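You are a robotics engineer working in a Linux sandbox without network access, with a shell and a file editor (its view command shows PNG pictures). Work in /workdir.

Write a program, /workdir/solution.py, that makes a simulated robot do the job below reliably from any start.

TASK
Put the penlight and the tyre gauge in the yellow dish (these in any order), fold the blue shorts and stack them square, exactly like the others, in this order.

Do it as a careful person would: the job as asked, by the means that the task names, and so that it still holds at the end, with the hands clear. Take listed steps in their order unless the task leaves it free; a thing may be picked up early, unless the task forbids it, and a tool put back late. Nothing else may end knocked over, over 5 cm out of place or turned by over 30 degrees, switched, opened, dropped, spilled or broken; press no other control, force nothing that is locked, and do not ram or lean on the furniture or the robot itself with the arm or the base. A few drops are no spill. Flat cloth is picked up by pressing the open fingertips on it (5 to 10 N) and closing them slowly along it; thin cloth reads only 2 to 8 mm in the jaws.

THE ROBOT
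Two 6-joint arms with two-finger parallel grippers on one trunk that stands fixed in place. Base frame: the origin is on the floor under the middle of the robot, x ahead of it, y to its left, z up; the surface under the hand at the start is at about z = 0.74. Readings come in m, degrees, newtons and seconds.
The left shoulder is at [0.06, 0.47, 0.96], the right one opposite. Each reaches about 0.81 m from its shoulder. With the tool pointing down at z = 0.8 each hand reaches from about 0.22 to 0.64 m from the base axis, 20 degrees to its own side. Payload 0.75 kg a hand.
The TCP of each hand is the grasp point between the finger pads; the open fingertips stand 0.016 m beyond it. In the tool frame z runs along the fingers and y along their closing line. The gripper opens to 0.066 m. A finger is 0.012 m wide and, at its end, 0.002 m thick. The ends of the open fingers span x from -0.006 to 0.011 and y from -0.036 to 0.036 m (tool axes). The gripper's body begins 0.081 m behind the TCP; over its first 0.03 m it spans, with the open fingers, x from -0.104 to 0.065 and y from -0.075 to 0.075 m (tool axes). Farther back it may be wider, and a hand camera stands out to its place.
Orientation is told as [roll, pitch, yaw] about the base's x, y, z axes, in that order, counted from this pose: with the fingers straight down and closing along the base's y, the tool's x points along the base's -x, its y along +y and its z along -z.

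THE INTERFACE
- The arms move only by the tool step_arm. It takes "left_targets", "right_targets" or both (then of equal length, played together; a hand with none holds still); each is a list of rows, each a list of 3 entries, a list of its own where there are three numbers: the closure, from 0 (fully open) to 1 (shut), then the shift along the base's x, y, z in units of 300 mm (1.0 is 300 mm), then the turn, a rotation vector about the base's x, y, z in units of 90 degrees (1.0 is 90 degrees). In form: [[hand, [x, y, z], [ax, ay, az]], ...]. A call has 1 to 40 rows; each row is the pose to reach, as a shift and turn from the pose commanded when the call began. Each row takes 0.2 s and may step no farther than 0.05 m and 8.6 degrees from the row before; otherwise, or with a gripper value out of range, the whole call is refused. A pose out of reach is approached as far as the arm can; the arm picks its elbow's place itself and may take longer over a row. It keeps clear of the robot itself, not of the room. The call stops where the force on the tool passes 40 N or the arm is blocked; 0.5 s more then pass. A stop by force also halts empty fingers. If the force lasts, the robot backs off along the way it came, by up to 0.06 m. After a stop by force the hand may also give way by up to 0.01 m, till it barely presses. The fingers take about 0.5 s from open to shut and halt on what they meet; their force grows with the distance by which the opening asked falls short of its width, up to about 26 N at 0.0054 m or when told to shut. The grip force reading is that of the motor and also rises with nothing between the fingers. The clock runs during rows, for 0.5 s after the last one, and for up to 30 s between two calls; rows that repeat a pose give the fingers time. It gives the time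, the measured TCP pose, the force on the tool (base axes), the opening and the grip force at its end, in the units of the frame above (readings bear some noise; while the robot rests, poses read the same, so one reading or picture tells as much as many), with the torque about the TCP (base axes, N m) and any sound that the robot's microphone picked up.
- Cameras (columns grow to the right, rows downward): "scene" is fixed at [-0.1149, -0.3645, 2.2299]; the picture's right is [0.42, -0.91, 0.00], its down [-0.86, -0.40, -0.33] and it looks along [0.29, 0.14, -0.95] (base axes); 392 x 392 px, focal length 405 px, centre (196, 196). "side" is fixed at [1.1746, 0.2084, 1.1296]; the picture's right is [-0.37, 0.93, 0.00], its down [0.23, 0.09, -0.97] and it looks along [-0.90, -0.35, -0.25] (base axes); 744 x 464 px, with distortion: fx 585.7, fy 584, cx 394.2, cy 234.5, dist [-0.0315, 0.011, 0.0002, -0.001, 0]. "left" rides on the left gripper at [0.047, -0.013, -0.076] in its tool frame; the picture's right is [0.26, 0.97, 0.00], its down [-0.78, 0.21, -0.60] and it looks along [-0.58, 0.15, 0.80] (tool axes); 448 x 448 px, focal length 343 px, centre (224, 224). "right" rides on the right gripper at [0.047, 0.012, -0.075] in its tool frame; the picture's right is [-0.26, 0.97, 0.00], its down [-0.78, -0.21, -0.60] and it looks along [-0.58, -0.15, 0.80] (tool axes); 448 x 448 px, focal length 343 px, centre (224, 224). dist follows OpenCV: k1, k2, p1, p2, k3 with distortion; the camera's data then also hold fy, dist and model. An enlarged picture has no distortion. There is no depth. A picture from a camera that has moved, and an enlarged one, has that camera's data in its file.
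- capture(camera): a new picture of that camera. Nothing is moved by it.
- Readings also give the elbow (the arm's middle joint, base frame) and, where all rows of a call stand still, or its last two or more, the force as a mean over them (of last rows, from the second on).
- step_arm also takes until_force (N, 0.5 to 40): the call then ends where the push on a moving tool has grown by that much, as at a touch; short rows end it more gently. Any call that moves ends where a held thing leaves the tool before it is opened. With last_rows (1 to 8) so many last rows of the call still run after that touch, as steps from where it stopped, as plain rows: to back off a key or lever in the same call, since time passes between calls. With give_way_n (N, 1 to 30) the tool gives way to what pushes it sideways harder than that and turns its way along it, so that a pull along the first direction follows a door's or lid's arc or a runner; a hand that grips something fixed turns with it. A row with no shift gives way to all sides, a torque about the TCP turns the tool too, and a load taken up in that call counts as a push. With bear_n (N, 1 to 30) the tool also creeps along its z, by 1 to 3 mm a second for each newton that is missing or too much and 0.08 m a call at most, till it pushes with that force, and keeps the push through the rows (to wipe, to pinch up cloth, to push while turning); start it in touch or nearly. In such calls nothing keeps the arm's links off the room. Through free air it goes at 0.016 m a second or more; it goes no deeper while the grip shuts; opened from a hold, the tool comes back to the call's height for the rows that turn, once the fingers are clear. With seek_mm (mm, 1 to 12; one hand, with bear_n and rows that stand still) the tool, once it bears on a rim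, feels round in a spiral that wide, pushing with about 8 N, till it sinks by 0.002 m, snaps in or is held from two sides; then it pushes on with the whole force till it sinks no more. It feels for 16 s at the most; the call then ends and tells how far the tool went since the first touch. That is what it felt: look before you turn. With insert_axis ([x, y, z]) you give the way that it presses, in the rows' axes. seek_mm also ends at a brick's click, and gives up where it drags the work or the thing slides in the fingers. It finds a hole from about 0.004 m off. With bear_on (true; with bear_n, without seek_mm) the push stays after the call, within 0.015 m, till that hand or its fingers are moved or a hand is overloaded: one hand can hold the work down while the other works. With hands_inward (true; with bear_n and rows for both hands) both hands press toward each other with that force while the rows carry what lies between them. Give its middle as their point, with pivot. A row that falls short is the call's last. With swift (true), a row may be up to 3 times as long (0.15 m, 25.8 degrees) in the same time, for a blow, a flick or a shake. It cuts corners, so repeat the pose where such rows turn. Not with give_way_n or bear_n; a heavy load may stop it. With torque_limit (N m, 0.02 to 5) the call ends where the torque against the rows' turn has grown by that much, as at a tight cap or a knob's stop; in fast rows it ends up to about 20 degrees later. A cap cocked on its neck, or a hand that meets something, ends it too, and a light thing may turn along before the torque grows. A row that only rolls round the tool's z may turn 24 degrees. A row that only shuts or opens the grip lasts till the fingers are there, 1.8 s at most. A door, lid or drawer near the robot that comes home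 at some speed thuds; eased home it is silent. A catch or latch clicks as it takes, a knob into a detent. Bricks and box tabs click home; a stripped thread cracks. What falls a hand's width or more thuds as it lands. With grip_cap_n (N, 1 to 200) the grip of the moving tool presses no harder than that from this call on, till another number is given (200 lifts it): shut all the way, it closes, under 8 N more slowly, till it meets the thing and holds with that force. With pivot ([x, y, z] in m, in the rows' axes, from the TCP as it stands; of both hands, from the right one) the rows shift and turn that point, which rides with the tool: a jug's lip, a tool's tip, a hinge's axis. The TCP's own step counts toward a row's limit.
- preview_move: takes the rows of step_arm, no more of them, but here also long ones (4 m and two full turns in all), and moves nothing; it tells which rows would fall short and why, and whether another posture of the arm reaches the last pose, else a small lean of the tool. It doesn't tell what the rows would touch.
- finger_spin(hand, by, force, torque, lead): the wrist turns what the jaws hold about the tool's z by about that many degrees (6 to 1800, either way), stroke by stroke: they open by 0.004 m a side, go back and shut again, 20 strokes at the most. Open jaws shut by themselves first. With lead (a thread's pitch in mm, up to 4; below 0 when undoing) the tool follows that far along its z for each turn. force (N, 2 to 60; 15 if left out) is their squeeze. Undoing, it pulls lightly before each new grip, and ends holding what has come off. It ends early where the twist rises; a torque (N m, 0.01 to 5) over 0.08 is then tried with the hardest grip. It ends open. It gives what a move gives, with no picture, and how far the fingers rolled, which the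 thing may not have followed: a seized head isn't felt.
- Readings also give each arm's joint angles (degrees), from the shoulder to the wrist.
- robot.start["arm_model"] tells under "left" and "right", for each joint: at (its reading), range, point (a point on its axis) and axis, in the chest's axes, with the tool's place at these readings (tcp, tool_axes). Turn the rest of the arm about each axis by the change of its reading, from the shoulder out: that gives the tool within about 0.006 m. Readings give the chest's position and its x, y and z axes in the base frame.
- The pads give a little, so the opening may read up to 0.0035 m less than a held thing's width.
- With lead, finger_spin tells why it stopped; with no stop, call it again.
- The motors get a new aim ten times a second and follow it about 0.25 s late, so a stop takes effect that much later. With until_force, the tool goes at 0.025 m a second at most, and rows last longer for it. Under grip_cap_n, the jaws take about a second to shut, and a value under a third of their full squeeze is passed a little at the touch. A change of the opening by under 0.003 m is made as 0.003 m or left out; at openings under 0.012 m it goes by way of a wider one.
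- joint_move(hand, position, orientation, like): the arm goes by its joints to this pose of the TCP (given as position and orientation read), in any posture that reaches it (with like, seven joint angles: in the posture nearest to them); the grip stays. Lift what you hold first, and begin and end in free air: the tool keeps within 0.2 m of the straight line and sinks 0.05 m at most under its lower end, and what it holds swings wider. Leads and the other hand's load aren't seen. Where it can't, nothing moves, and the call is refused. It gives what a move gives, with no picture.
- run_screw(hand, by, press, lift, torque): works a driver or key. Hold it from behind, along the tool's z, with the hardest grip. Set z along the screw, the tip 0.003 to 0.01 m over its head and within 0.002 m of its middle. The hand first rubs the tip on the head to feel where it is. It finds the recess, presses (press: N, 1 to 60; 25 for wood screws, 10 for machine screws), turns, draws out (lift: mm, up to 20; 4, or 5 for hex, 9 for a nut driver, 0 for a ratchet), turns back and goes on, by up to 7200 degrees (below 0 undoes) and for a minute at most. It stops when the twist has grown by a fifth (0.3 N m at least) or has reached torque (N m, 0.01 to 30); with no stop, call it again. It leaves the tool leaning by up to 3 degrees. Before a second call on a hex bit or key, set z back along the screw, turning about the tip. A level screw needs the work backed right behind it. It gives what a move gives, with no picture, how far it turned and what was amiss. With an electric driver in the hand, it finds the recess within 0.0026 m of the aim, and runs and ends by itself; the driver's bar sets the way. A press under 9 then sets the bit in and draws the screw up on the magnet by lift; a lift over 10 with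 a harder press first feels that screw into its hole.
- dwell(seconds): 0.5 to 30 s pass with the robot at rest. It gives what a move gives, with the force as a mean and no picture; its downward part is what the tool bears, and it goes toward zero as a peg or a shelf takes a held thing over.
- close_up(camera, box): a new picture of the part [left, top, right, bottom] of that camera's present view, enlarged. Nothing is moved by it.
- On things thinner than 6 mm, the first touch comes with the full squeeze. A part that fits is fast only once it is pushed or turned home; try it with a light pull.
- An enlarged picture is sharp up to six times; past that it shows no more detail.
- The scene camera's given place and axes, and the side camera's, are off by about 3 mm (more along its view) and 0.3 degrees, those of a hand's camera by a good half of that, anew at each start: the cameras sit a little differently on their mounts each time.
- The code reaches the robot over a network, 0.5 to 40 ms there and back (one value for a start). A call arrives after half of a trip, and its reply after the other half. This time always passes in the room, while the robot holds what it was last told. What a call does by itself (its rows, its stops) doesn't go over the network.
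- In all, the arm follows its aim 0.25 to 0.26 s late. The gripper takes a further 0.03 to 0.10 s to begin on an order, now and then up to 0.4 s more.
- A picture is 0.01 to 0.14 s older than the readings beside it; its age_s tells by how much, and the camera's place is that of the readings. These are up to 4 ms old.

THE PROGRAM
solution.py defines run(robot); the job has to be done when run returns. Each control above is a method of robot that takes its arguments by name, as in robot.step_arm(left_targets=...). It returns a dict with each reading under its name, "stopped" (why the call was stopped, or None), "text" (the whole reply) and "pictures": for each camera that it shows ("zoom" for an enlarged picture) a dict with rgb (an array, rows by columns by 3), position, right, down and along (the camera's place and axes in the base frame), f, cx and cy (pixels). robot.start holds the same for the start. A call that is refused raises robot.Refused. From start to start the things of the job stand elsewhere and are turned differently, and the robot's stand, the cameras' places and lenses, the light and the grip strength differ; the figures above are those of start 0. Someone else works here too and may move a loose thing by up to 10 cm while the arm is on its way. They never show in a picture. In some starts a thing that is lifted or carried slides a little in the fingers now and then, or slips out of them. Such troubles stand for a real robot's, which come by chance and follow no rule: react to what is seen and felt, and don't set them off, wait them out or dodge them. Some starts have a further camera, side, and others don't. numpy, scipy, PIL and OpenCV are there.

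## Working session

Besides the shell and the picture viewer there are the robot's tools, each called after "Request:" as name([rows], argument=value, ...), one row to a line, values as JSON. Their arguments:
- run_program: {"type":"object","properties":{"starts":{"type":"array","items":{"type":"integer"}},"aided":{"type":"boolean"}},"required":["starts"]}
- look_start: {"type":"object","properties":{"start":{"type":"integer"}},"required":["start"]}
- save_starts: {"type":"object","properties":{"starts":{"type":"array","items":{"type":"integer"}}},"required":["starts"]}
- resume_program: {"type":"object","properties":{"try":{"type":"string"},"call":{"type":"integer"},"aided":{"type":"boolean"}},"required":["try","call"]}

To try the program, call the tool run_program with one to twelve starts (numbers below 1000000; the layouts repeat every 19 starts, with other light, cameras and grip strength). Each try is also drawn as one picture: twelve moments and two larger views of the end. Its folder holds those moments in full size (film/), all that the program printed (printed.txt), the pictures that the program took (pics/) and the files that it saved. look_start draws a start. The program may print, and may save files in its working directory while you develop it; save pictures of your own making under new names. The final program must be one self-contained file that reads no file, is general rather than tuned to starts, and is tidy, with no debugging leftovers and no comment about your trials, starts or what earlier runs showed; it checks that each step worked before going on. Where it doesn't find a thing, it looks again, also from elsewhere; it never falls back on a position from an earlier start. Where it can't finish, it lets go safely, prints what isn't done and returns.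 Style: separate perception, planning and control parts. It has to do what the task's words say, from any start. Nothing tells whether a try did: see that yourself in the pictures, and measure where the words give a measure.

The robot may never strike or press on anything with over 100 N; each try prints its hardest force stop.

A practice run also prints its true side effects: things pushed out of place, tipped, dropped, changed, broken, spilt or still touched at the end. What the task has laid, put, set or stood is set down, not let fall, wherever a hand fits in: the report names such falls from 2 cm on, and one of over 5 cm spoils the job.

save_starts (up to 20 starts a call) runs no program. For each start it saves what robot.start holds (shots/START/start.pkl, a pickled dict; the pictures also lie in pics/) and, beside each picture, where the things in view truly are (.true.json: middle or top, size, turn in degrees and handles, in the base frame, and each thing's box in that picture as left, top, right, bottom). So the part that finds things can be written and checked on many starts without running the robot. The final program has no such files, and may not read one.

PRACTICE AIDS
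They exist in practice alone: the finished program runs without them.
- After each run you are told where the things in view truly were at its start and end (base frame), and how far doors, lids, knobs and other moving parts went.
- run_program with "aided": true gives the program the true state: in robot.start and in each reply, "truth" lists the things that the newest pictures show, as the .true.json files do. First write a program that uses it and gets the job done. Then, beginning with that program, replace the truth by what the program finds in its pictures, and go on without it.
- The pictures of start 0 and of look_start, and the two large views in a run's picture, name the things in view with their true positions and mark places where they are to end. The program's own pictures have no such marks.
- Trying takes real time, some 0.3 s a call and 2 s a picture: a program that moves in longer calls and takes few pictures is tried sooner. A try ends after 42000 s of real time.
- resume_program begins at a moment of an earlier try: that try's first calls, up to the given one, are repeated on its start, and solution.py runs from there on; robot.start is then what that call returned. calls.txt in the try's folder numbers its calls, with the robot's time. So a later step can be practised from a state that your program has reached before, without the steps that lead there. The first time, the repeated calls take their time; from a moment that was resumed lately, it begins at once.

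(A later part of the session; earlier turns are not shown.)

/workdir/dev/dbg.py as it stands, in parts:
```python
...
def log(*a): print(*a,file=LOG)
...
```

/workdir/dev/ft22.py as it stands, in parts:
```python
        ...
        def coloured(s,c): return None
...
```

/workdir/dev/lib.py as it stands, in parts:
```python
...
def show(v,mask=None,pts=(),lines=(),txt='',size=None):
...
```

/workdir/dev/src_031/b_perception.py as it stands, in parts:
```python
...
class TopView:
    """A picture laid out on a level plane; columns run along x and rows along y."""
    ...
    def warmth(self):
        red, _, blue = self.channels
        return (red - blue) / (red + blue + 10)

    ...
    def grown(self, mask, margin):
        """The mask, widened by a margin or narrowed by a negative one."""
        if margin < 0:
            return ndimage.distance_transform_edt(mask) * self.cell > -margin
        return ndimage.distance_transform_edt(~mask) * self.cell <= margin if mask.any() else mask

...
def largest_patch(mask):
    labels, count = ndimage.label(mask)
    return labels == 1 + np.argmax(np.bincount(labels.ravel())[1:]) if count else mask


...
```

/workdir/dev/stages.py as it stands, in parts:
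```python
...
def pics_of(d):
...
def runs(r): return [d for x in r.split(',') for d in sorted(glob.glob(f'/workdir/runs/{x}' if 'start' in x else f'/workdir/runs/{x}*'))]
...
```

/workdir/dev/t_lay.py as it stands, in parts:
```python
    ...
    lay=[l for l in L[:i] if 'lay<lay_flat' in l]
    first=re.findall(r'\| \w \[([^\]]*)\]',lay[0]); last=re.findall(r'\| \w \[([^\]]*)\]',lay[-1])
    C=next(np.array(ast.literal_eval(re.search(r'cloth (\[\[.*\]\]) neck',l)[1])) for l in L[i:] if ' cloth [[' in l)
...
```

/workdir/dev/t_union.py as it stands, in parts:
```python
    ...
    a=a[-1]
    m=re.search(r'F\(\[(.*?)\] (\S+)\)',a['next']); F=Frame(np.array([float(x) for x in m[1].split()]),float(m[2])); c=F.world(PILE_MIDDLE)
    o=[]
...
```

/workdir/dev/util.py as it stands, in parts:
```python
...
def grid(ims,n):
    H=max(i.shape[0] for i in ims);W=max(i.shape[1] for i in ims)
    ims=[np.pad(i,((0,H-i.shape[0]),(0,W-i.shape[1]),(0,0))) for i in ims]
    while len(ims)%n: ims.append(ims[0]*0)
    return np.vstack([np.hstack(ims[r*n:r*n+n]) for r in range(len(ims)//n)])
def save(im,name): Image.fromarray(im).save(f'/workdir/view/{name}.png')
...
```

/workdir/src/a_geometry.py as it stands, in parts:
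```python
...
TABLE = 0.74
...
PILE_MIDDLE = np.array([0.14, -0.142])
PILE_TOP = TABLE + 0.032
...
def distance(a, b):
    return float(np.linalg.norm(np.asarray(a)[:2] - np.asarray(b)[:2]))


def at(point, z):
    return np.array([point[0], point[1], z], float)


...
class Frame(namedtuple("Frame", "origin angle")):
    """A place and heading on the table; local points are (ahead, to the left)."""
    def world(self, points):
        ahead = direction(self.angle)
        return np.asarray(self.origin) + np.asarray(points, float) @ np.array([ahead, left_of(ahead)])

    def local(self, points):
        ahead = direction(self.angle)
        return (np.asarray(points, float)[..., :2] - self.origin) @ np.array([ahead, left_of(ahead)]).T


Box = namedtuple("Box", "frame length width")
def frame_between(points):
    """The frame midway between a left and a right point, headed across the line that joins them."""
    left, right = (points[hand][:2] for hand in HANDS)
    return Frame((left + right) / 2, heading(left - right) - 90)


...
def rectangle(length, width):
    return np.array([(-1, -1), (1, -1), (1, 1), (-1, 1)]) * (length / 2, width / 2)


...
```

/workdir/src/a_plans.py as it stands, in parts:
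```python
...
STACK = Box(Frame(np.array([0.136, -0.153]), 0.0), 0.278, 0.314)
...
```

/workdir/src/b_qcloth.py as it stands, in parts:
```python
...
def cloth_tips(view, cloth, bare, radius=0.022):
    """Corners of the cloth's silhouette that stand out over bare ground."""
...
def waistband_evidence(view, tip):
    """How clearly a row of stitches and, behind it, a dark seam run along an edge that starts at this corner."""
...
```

View /workdir/view/a.png

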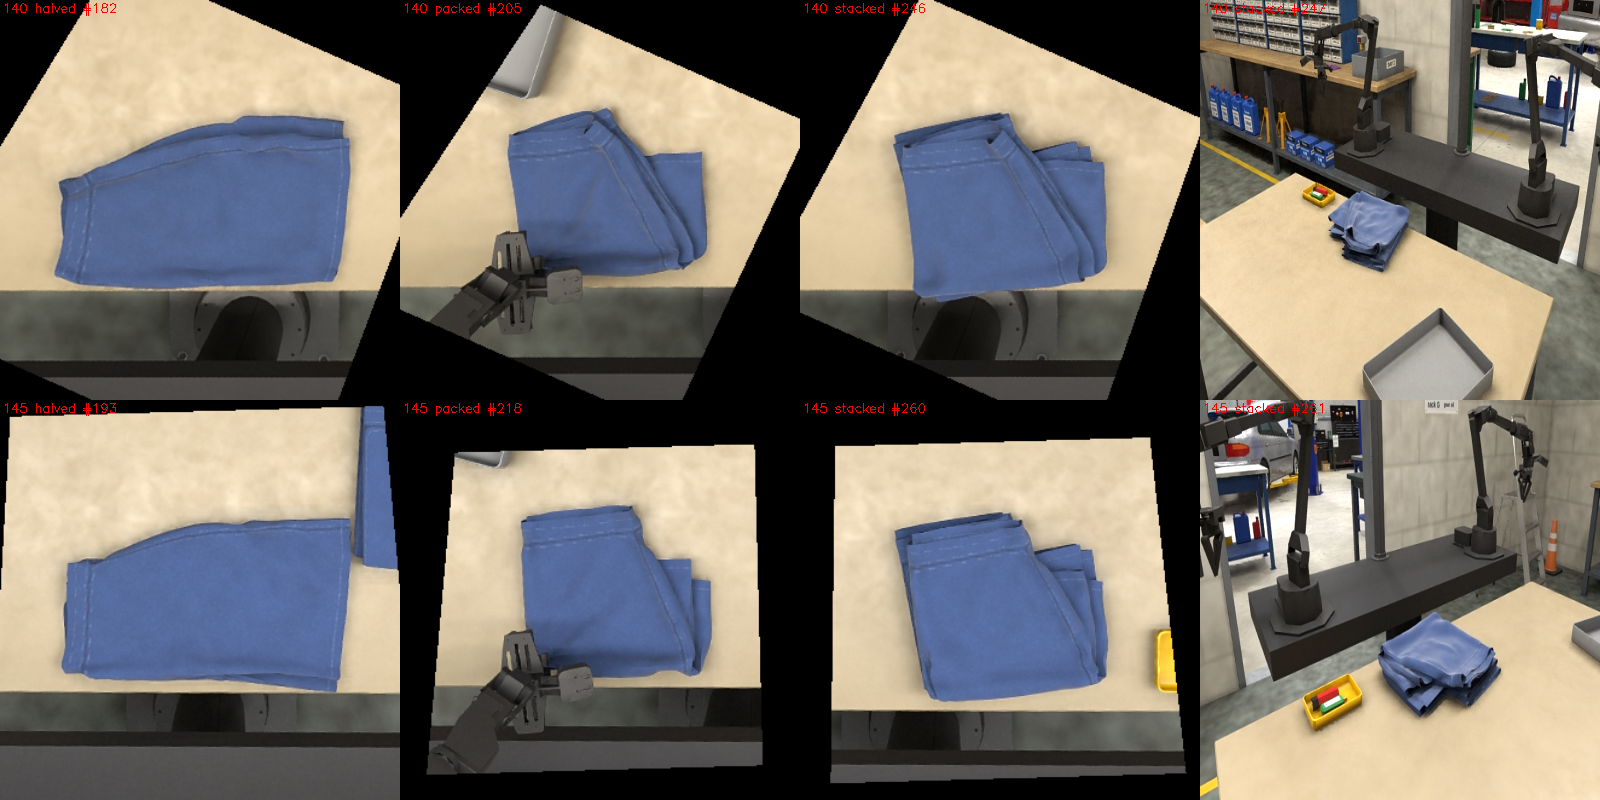

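```bash
cd /workdir; cat > dev/t_second.py <<'EOF'
# candidates for the second corner over all first-pass trails
exec(open('/workdir/dev/stages.py').read().split("if __name__")[0])
import ast,pickle
out=[]
for d in runs(sys.argv[1]):
    P={q['n']:q for q in pics_of(d)}; L=open(d+'/log.txt').read().split('\n'); H=None
    for i,l in enumerate(L):
        if l.startswith(('STAGE hung','STAGE down')): break
        m=re.match(r'#(\d+) \[[^\]]*\] (\S+) \| (\w) \[([^\]]*)\].*? o([\d.]+) g\d+ y(\S+)',l)
        if m and m[3]=='l': H=np.array([float(x) for x in m[4].split()]); last=m[2]
        m=re.match(r'#(\d+) close_up scene cloth (\[\[.*\]\]) neck',l)
        if m and 'likeliest' in L[i+1] and last.startswith('trail') and H[2]<1.1:
            C=np.array(ast.literal_eval(m[2]))[2]; v=TopView(pic(P[int(m[1])]['file']),H[:2]+(0.08,-0.08),0.2,TABLE+0.01,0.0015)
            w=np.median(v.warmth()[v.warmth()>0.04]); tips=cloth_tips(v,v.coloured('blue'),v.warmth()>0.4*w)
            c=[(distance(t.point,C)<0.035,np.linalg.norm(at(t.point,TABLE+0.01)-H),t.sharpness,*(t.point-H[:2]),waistband_evidence(v,t)) for t in tips]
            c=[x for x in c if 0.28<x[1]<0.37 and x[3]>0.03]
            if len(c)>1 or (c and not c[0][0]): print(d[-3:],m[1],' | '.join(f"{'C' if x[0] else '-'} len{x[1]:.3f} sh{x[2]:.2f} d{x[3]:.2f},{x[4]:.2f} ev{x[5]*1000:.0f}" for x in c))
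            out+=c
out=np.array(out); print('true',out[:,0].sum(),np.percentile(out[out[:,0]>0,1],[0,10,50,90,100]),'ev',np.percentile(out[out[:,0]>0,5],[0,10,25,50,90]))
EOF
python3 dev/t_second.py 031,032
cat > dev/t_pack2.py <<'EOF'
# where the near left corner of the laid pack is, relative to the left fingertips at the release
exec(open('/workdir/dev/stages.py').read().split("if __name__")[0])
import ast
for d in runs(sys.argv[1]):
    L=open(d+'/log.txt').read().split('\n')
    for i,l in enumerate(L):
        if 'measure_pack' in l or 'measure_stack' in l or ('= pile' in l and 'STAGE fetched' in L[i+1]): print(d[-3:],l.strip())
        if 'set_aside<stack' in l or ('lay_on_pile<w' in l and 'release<lay_on_pile' in L[i+1]): print(d[-3:],'    ',re.findall(r'\| \w (\[[^\]]*\])',l))
EOF
python3 dev/t_pack2.py 032
```

```text
116 143 - len0.356 sh0.59 d0.12,-0.18 ev0 | C len0.308 sh0.62 d0.10,-0.06 ev36
117 127 C len0.315 sh0.64 d0.11,-0.09 ev40 | - len0.315 sh0.54 d0.11,0.09 ev4
123 132 - len0.364 sh0.61 d0.13,-0.20 ev0 | C len0.303 sh0.59 d0.09,-0.09 ev0
123 140 - len0.349 sh0.62 d0.09,-0.19 ev8 | C len0.303 sh0.59 d0.07,-0.11 ev2
123 159 - len0.337 sh0.56 d0.07,-0.18 ev0 | C len0.310 sh0.56 d0.12,-0.08 ev6
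123 169 - len0.348 sh0.56 d0.09,-0.20 ev0 | C len0.313 sh0.54 d0.06,-0.13 ev5 | C len0.312 sh0.54 d0.06,-0.13 ev19
127 141 - len0.356 sh0.63 d0.12,-0.19 ev3 | C len0.305 sh0.62 d0.12,-0.05 ev37
127 160 - len0.369 sh0.58 d0.13,-0.21 ev1 | - len0.347 sh0.55 d0.12,-0.17 ev1 | C len0.291 sh0.62 d0.06,-0.06 ev3
132 146 - len0.318 sh0.53 d0.12,0.10 ev1
133 140 - len0.350 sh0.54 d0.12,-0.16 ev0
134 130 - len0.360 sh0.63 d0.12,-0.19 ev2 | C len0.313 sh0.63 d0.08,-0.12 ev0
135 140 - len0.291 sh0.58 d0.03,0.04 ev5
135 143 - len0.295 sh0.64 d0.06,0.03 ev39
135 154 C len0.310 sh0.61 d0.05,-0.11 ev47 | - len0.297 sh0.54 d0.05,-0.07 ev7
135 162 - len0.348 sh0.54 d0.06,-0.19 ev3 | C len0.323 sh0.57 d0.12,-0.10 ev40 | - len0.310 sh0.57 d0.11,-0.05 ev11
137 129 - len0.303 sh0.65 d0.06,0.11 ev0
137 135 - len0.304 sh0.59 d0.06,0.11 ev12
137 141 - len0.297 sh0.68 d0.03,0.10 ev0
137 144 C len0.320 sh0.61 d0.13,-0.09 ev17 | - len0.302 sh0.68 d0.09,0.08 ev16
141 130 - len0.316 sh0.66 d0.08,-0.13 ev7 | C len0.320 sh0.63 d0.14,-0.09 ev3
142 155 C len0.325 sh0.59 d0.11,-0.13 ev50 | - len0.301 sh0.59 d0.05,0.11 ev0
146 137 - len0.293 sh0.58 d0.09,0.03 ev36
146 140 C len0.314 sh0.63 d0.14,-0.04 ev38 | - len0.290 sh0.56 d0.08,0.04 ev8
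146 149 - len0.339 sh0.59 d0.11,-0.16 ev0 | C len0.313 sh0.54 d0.12,-0.08 ev1
146 173 - len0.287 sh0.55 d0.06,0.04 ev36
146 176 C len0.313 sh0.63 d0.12,-0.07 ev46 | - len0.288 sh0.56 d0.07,0.01 ev2
146 188 - len0.346 sh0.56 d0.14,-0.13 ev22
true 41.0 [0.291 0.295 0.313 0.339 0.353] ev [0.    0.    0.003 0.015 0.047]
134      ['[0.241 0.305 0.769]', '[0.284 0.096 0.773]']
134 = measure_pack (Box(F([0.367 0.212] 17.9) 0.275x0.314), 0.007)
134 = pile F([ 0.248 -0.03 ] 22.3)
134      ['[ 0.294 -0.026  0.805]', '[ 0.363 -0.245  0.807]']
134 = measure_stack Box(F([ 0.425 -0.121] -70.9) 0.319x0.287)
138      ['[0.254 0.307 0.768]', '[0.27  0.085 0.779]']
138 = measure_pack (Box(F([0.376 0.194] 0.9) 0.276x0.312), 0.006)
138 = pile F([ 0.261 -0.03 ] 13.7)
138 = measure_stack Box(F([ 0.429 -0.145] -75.5) 0.313x0.289)
140      ['[0.325 0.306 0.772]', '[0.342 0.102 0.776]']
140 = measure_pack (Box(F([0.445 0.199] 11.0) 0.281x0.315), 0.007)
140 = pile F([ 0.275 -0.035] 14.4)
140      ['[ 0.312 -0.03   0.809]', '[ 0.356 -0.259  0.81 ]']
140 = measure_stack Box(F([ 0.438 -0.147] -82.2) 0.330x0.288)
140      ['[0.328 0.308 0.775]', '[0.347 0.084 0.787]']
140 = measure_pack (Box(F([0.397 0.171] 6.7) 0.263x0.329), 0.017)
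142      ['[0.255 0.309 0.778]', '[0.274 0.094 0.778]']
142 = measure_pack (Box(F([0.372 0.182] 1.2) 0.287x0.298), 0.008)
142 = pile F([ 0.257 -0.028] 12.2)
142      ['[ 0.278 -0.038  0.808]', '[ 0.339 -0.258  0.807]']
142 = measure_stack Box(F([ 0.415 -0.148] -78.7) 0.306x0.291)
144      ['[0.253 0.308 0.772]', '[0.273 0.097 0.776]']
144 = measure_pack (Box(F([0.364 0.196] 9.7) 0.277x0.290), 0.008)
144 = pile F([ 0.258 -0.03 ] 11.9)
144 = measure_stack Box(F([ 0.421 -0.149] -79.3) 0.307x0.272)
145      ['[0.28  0.307 0.772]', '[0.294 0.104 0.782]']
145 = measure_pack (Box(F([0.396 0.187] 3.1) 0.283x0.305), 0.006)
145 = pile F([ 0.262 -0.026] 11.4)
145      ['[ 0.29  -0.035  0.805]', '[ 0.337 -0.249  0.809]']
145 = measure_stack Box(F([ 0.417 -0.148] -81.6) 0.319x0.297)
```

```bash
cd /workdir; cat > dev/t_pack3.py <<'EOF'
exec(open('/workdir/dev/stages.py').read().split("if __name__")[0])
import ast
ims=[]
def boxof(pts,a):
    f=Frame(np.zeros(2),a); l=f.local(pts); lo,hi=l.min(0),l.max(0); return Box(Frame(f.world((lo+hi)/2),a),*(hi-lo))
for d in runs(sys.argv[1]):
    P=pics_of(d); L=open(d+'/log.txt').read().split('\n')
    q=[x for x in P if 'measure_pack' in x['next']]
    if not q: continue
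    q=q[0]; i=L.index(q['line']); l=[x for x in L[:i] if 'set_aside<' in x and x.count('|')==2][-1]
    hl,hr=[np.array([float(x) for x in s.split()]) for s in re.findall(r'\| \w \[([^\]]*)\]',l)]
    fr=frame_between({'left':hl,'right':hr}); v=TopView(pic(q['file']),fr.world((0.1,0)),0.26,TABLE+0.015,0.0015)
    cloth=largest_patch(v.coloured('blue')); pts=v.points[v.grown(v.grown(cloth,-0.004),0.004)]
    m=re.search(r'F\(\[(.*?)\] (\S+)\) (\S+)x([\d.]+)',q['next']); old=Box(Frame(np.array([float(x) for x in m[1].split()]),float(m[2])),float(m[3]),float(m[4]))
    corner=Frame(hl[:2],fr.angle).world((-0.008,0.022)); allp=np.vstack([pts,corner])
    bs=[boxof(allp,fr.angle+t) for t in np.arange(-10,10.1,0.5)]; new=min(bs,key=lambda b:b.length+b.width)
    print(d[-3:],f'line {fr.angle:.1f} old {old.frame.angle:.1f} {old.length:.3f}x{old.width:.3f} hold {old.frame.local(hl)+(old.length/2,-old.width/2)} new {new.frame.angle:.1f} {new.length:.3f}x{new.width:.3f} hold {new.frame.local(hl)+(new.length/2,-new.width/2)}')
    ims.append(show(v,pts=[hl[:2],hr[:2],corner],lines=[b.frame.world(rectangle(b.length,b.width)) for b in (old,new)],txt=d[-3:],size=350))
    s=[x for x in P if x['stage']=='stacked' and x['cam']=='zoom']
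    pl=[x for k,x in enumerate(L) if '= pile' in x and k>i and 'STAGE fetched' in L[k+1]]
    if s and pl:
        m=re.search(r'F\(\[(.*?)\] (\S+)\)',pl[0]); pf=Frame(np.array([float(x) for x in m[1].split()]),float(m[2]))
        v=TopView(pic(s[0]['file']),pf.world(PILE_MIDDLE),0.26,PILE_TOP+0.006,0.0015)
        k=next(k for k,x in enumerate(L) if 'release<lay_on_pile' in x); h=[np.array([float(x) for x in s.split()])[:2] for s in re.findall(r'\| \w \[([^\]]*)\]',L[k-1])]
        ims.append(show(v,pts=h,lines=[pf.world(STACK.frame.world(rectangle(STACK.length,STACK.width)))],txt=d[-3:],size=350))
    else: ims.append(ims[-1]*0)
save(grid(ims,4),'a')
EOF
python3 dev/t_pack3.py 032
```

```text
134 line 11.6 old 17.9 0.275x0.314 hold [ 0.046 -0.03 ] new 14.1 0.269x0.309 hold [ 0.031 -0.032]
138 line 4.1 old 0.9 0.276x0.312 hold [ 0.018 -0.041] new 3.1 0.278x0.309 hold [ 0.023 -0.037]
140 line 4.8 old 11.0 0.281x0.315 hold [ 0.043 -0.03 ] new 7.3 0.276x0.313 hold [ 0.031 -0.037]
142 line 5.1 old 1.2 0.287x0.298 hold [ 0.029 -0.02 ] new 0.1 0.286x0.299 hold [ 0.026 -0.021]
144 line 5.4 old 9.7 0.277x0.290 hold [ 0.048 -0.016] new 6.4 0.270x0.295 hold [ 0.033 -0.023]
145 line 3.9 old 3.1 0.283x0.305 hold [ 0.032 -0.026] new 1.4 0.280x0.307 hold [ 0.025 -0.031]
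```

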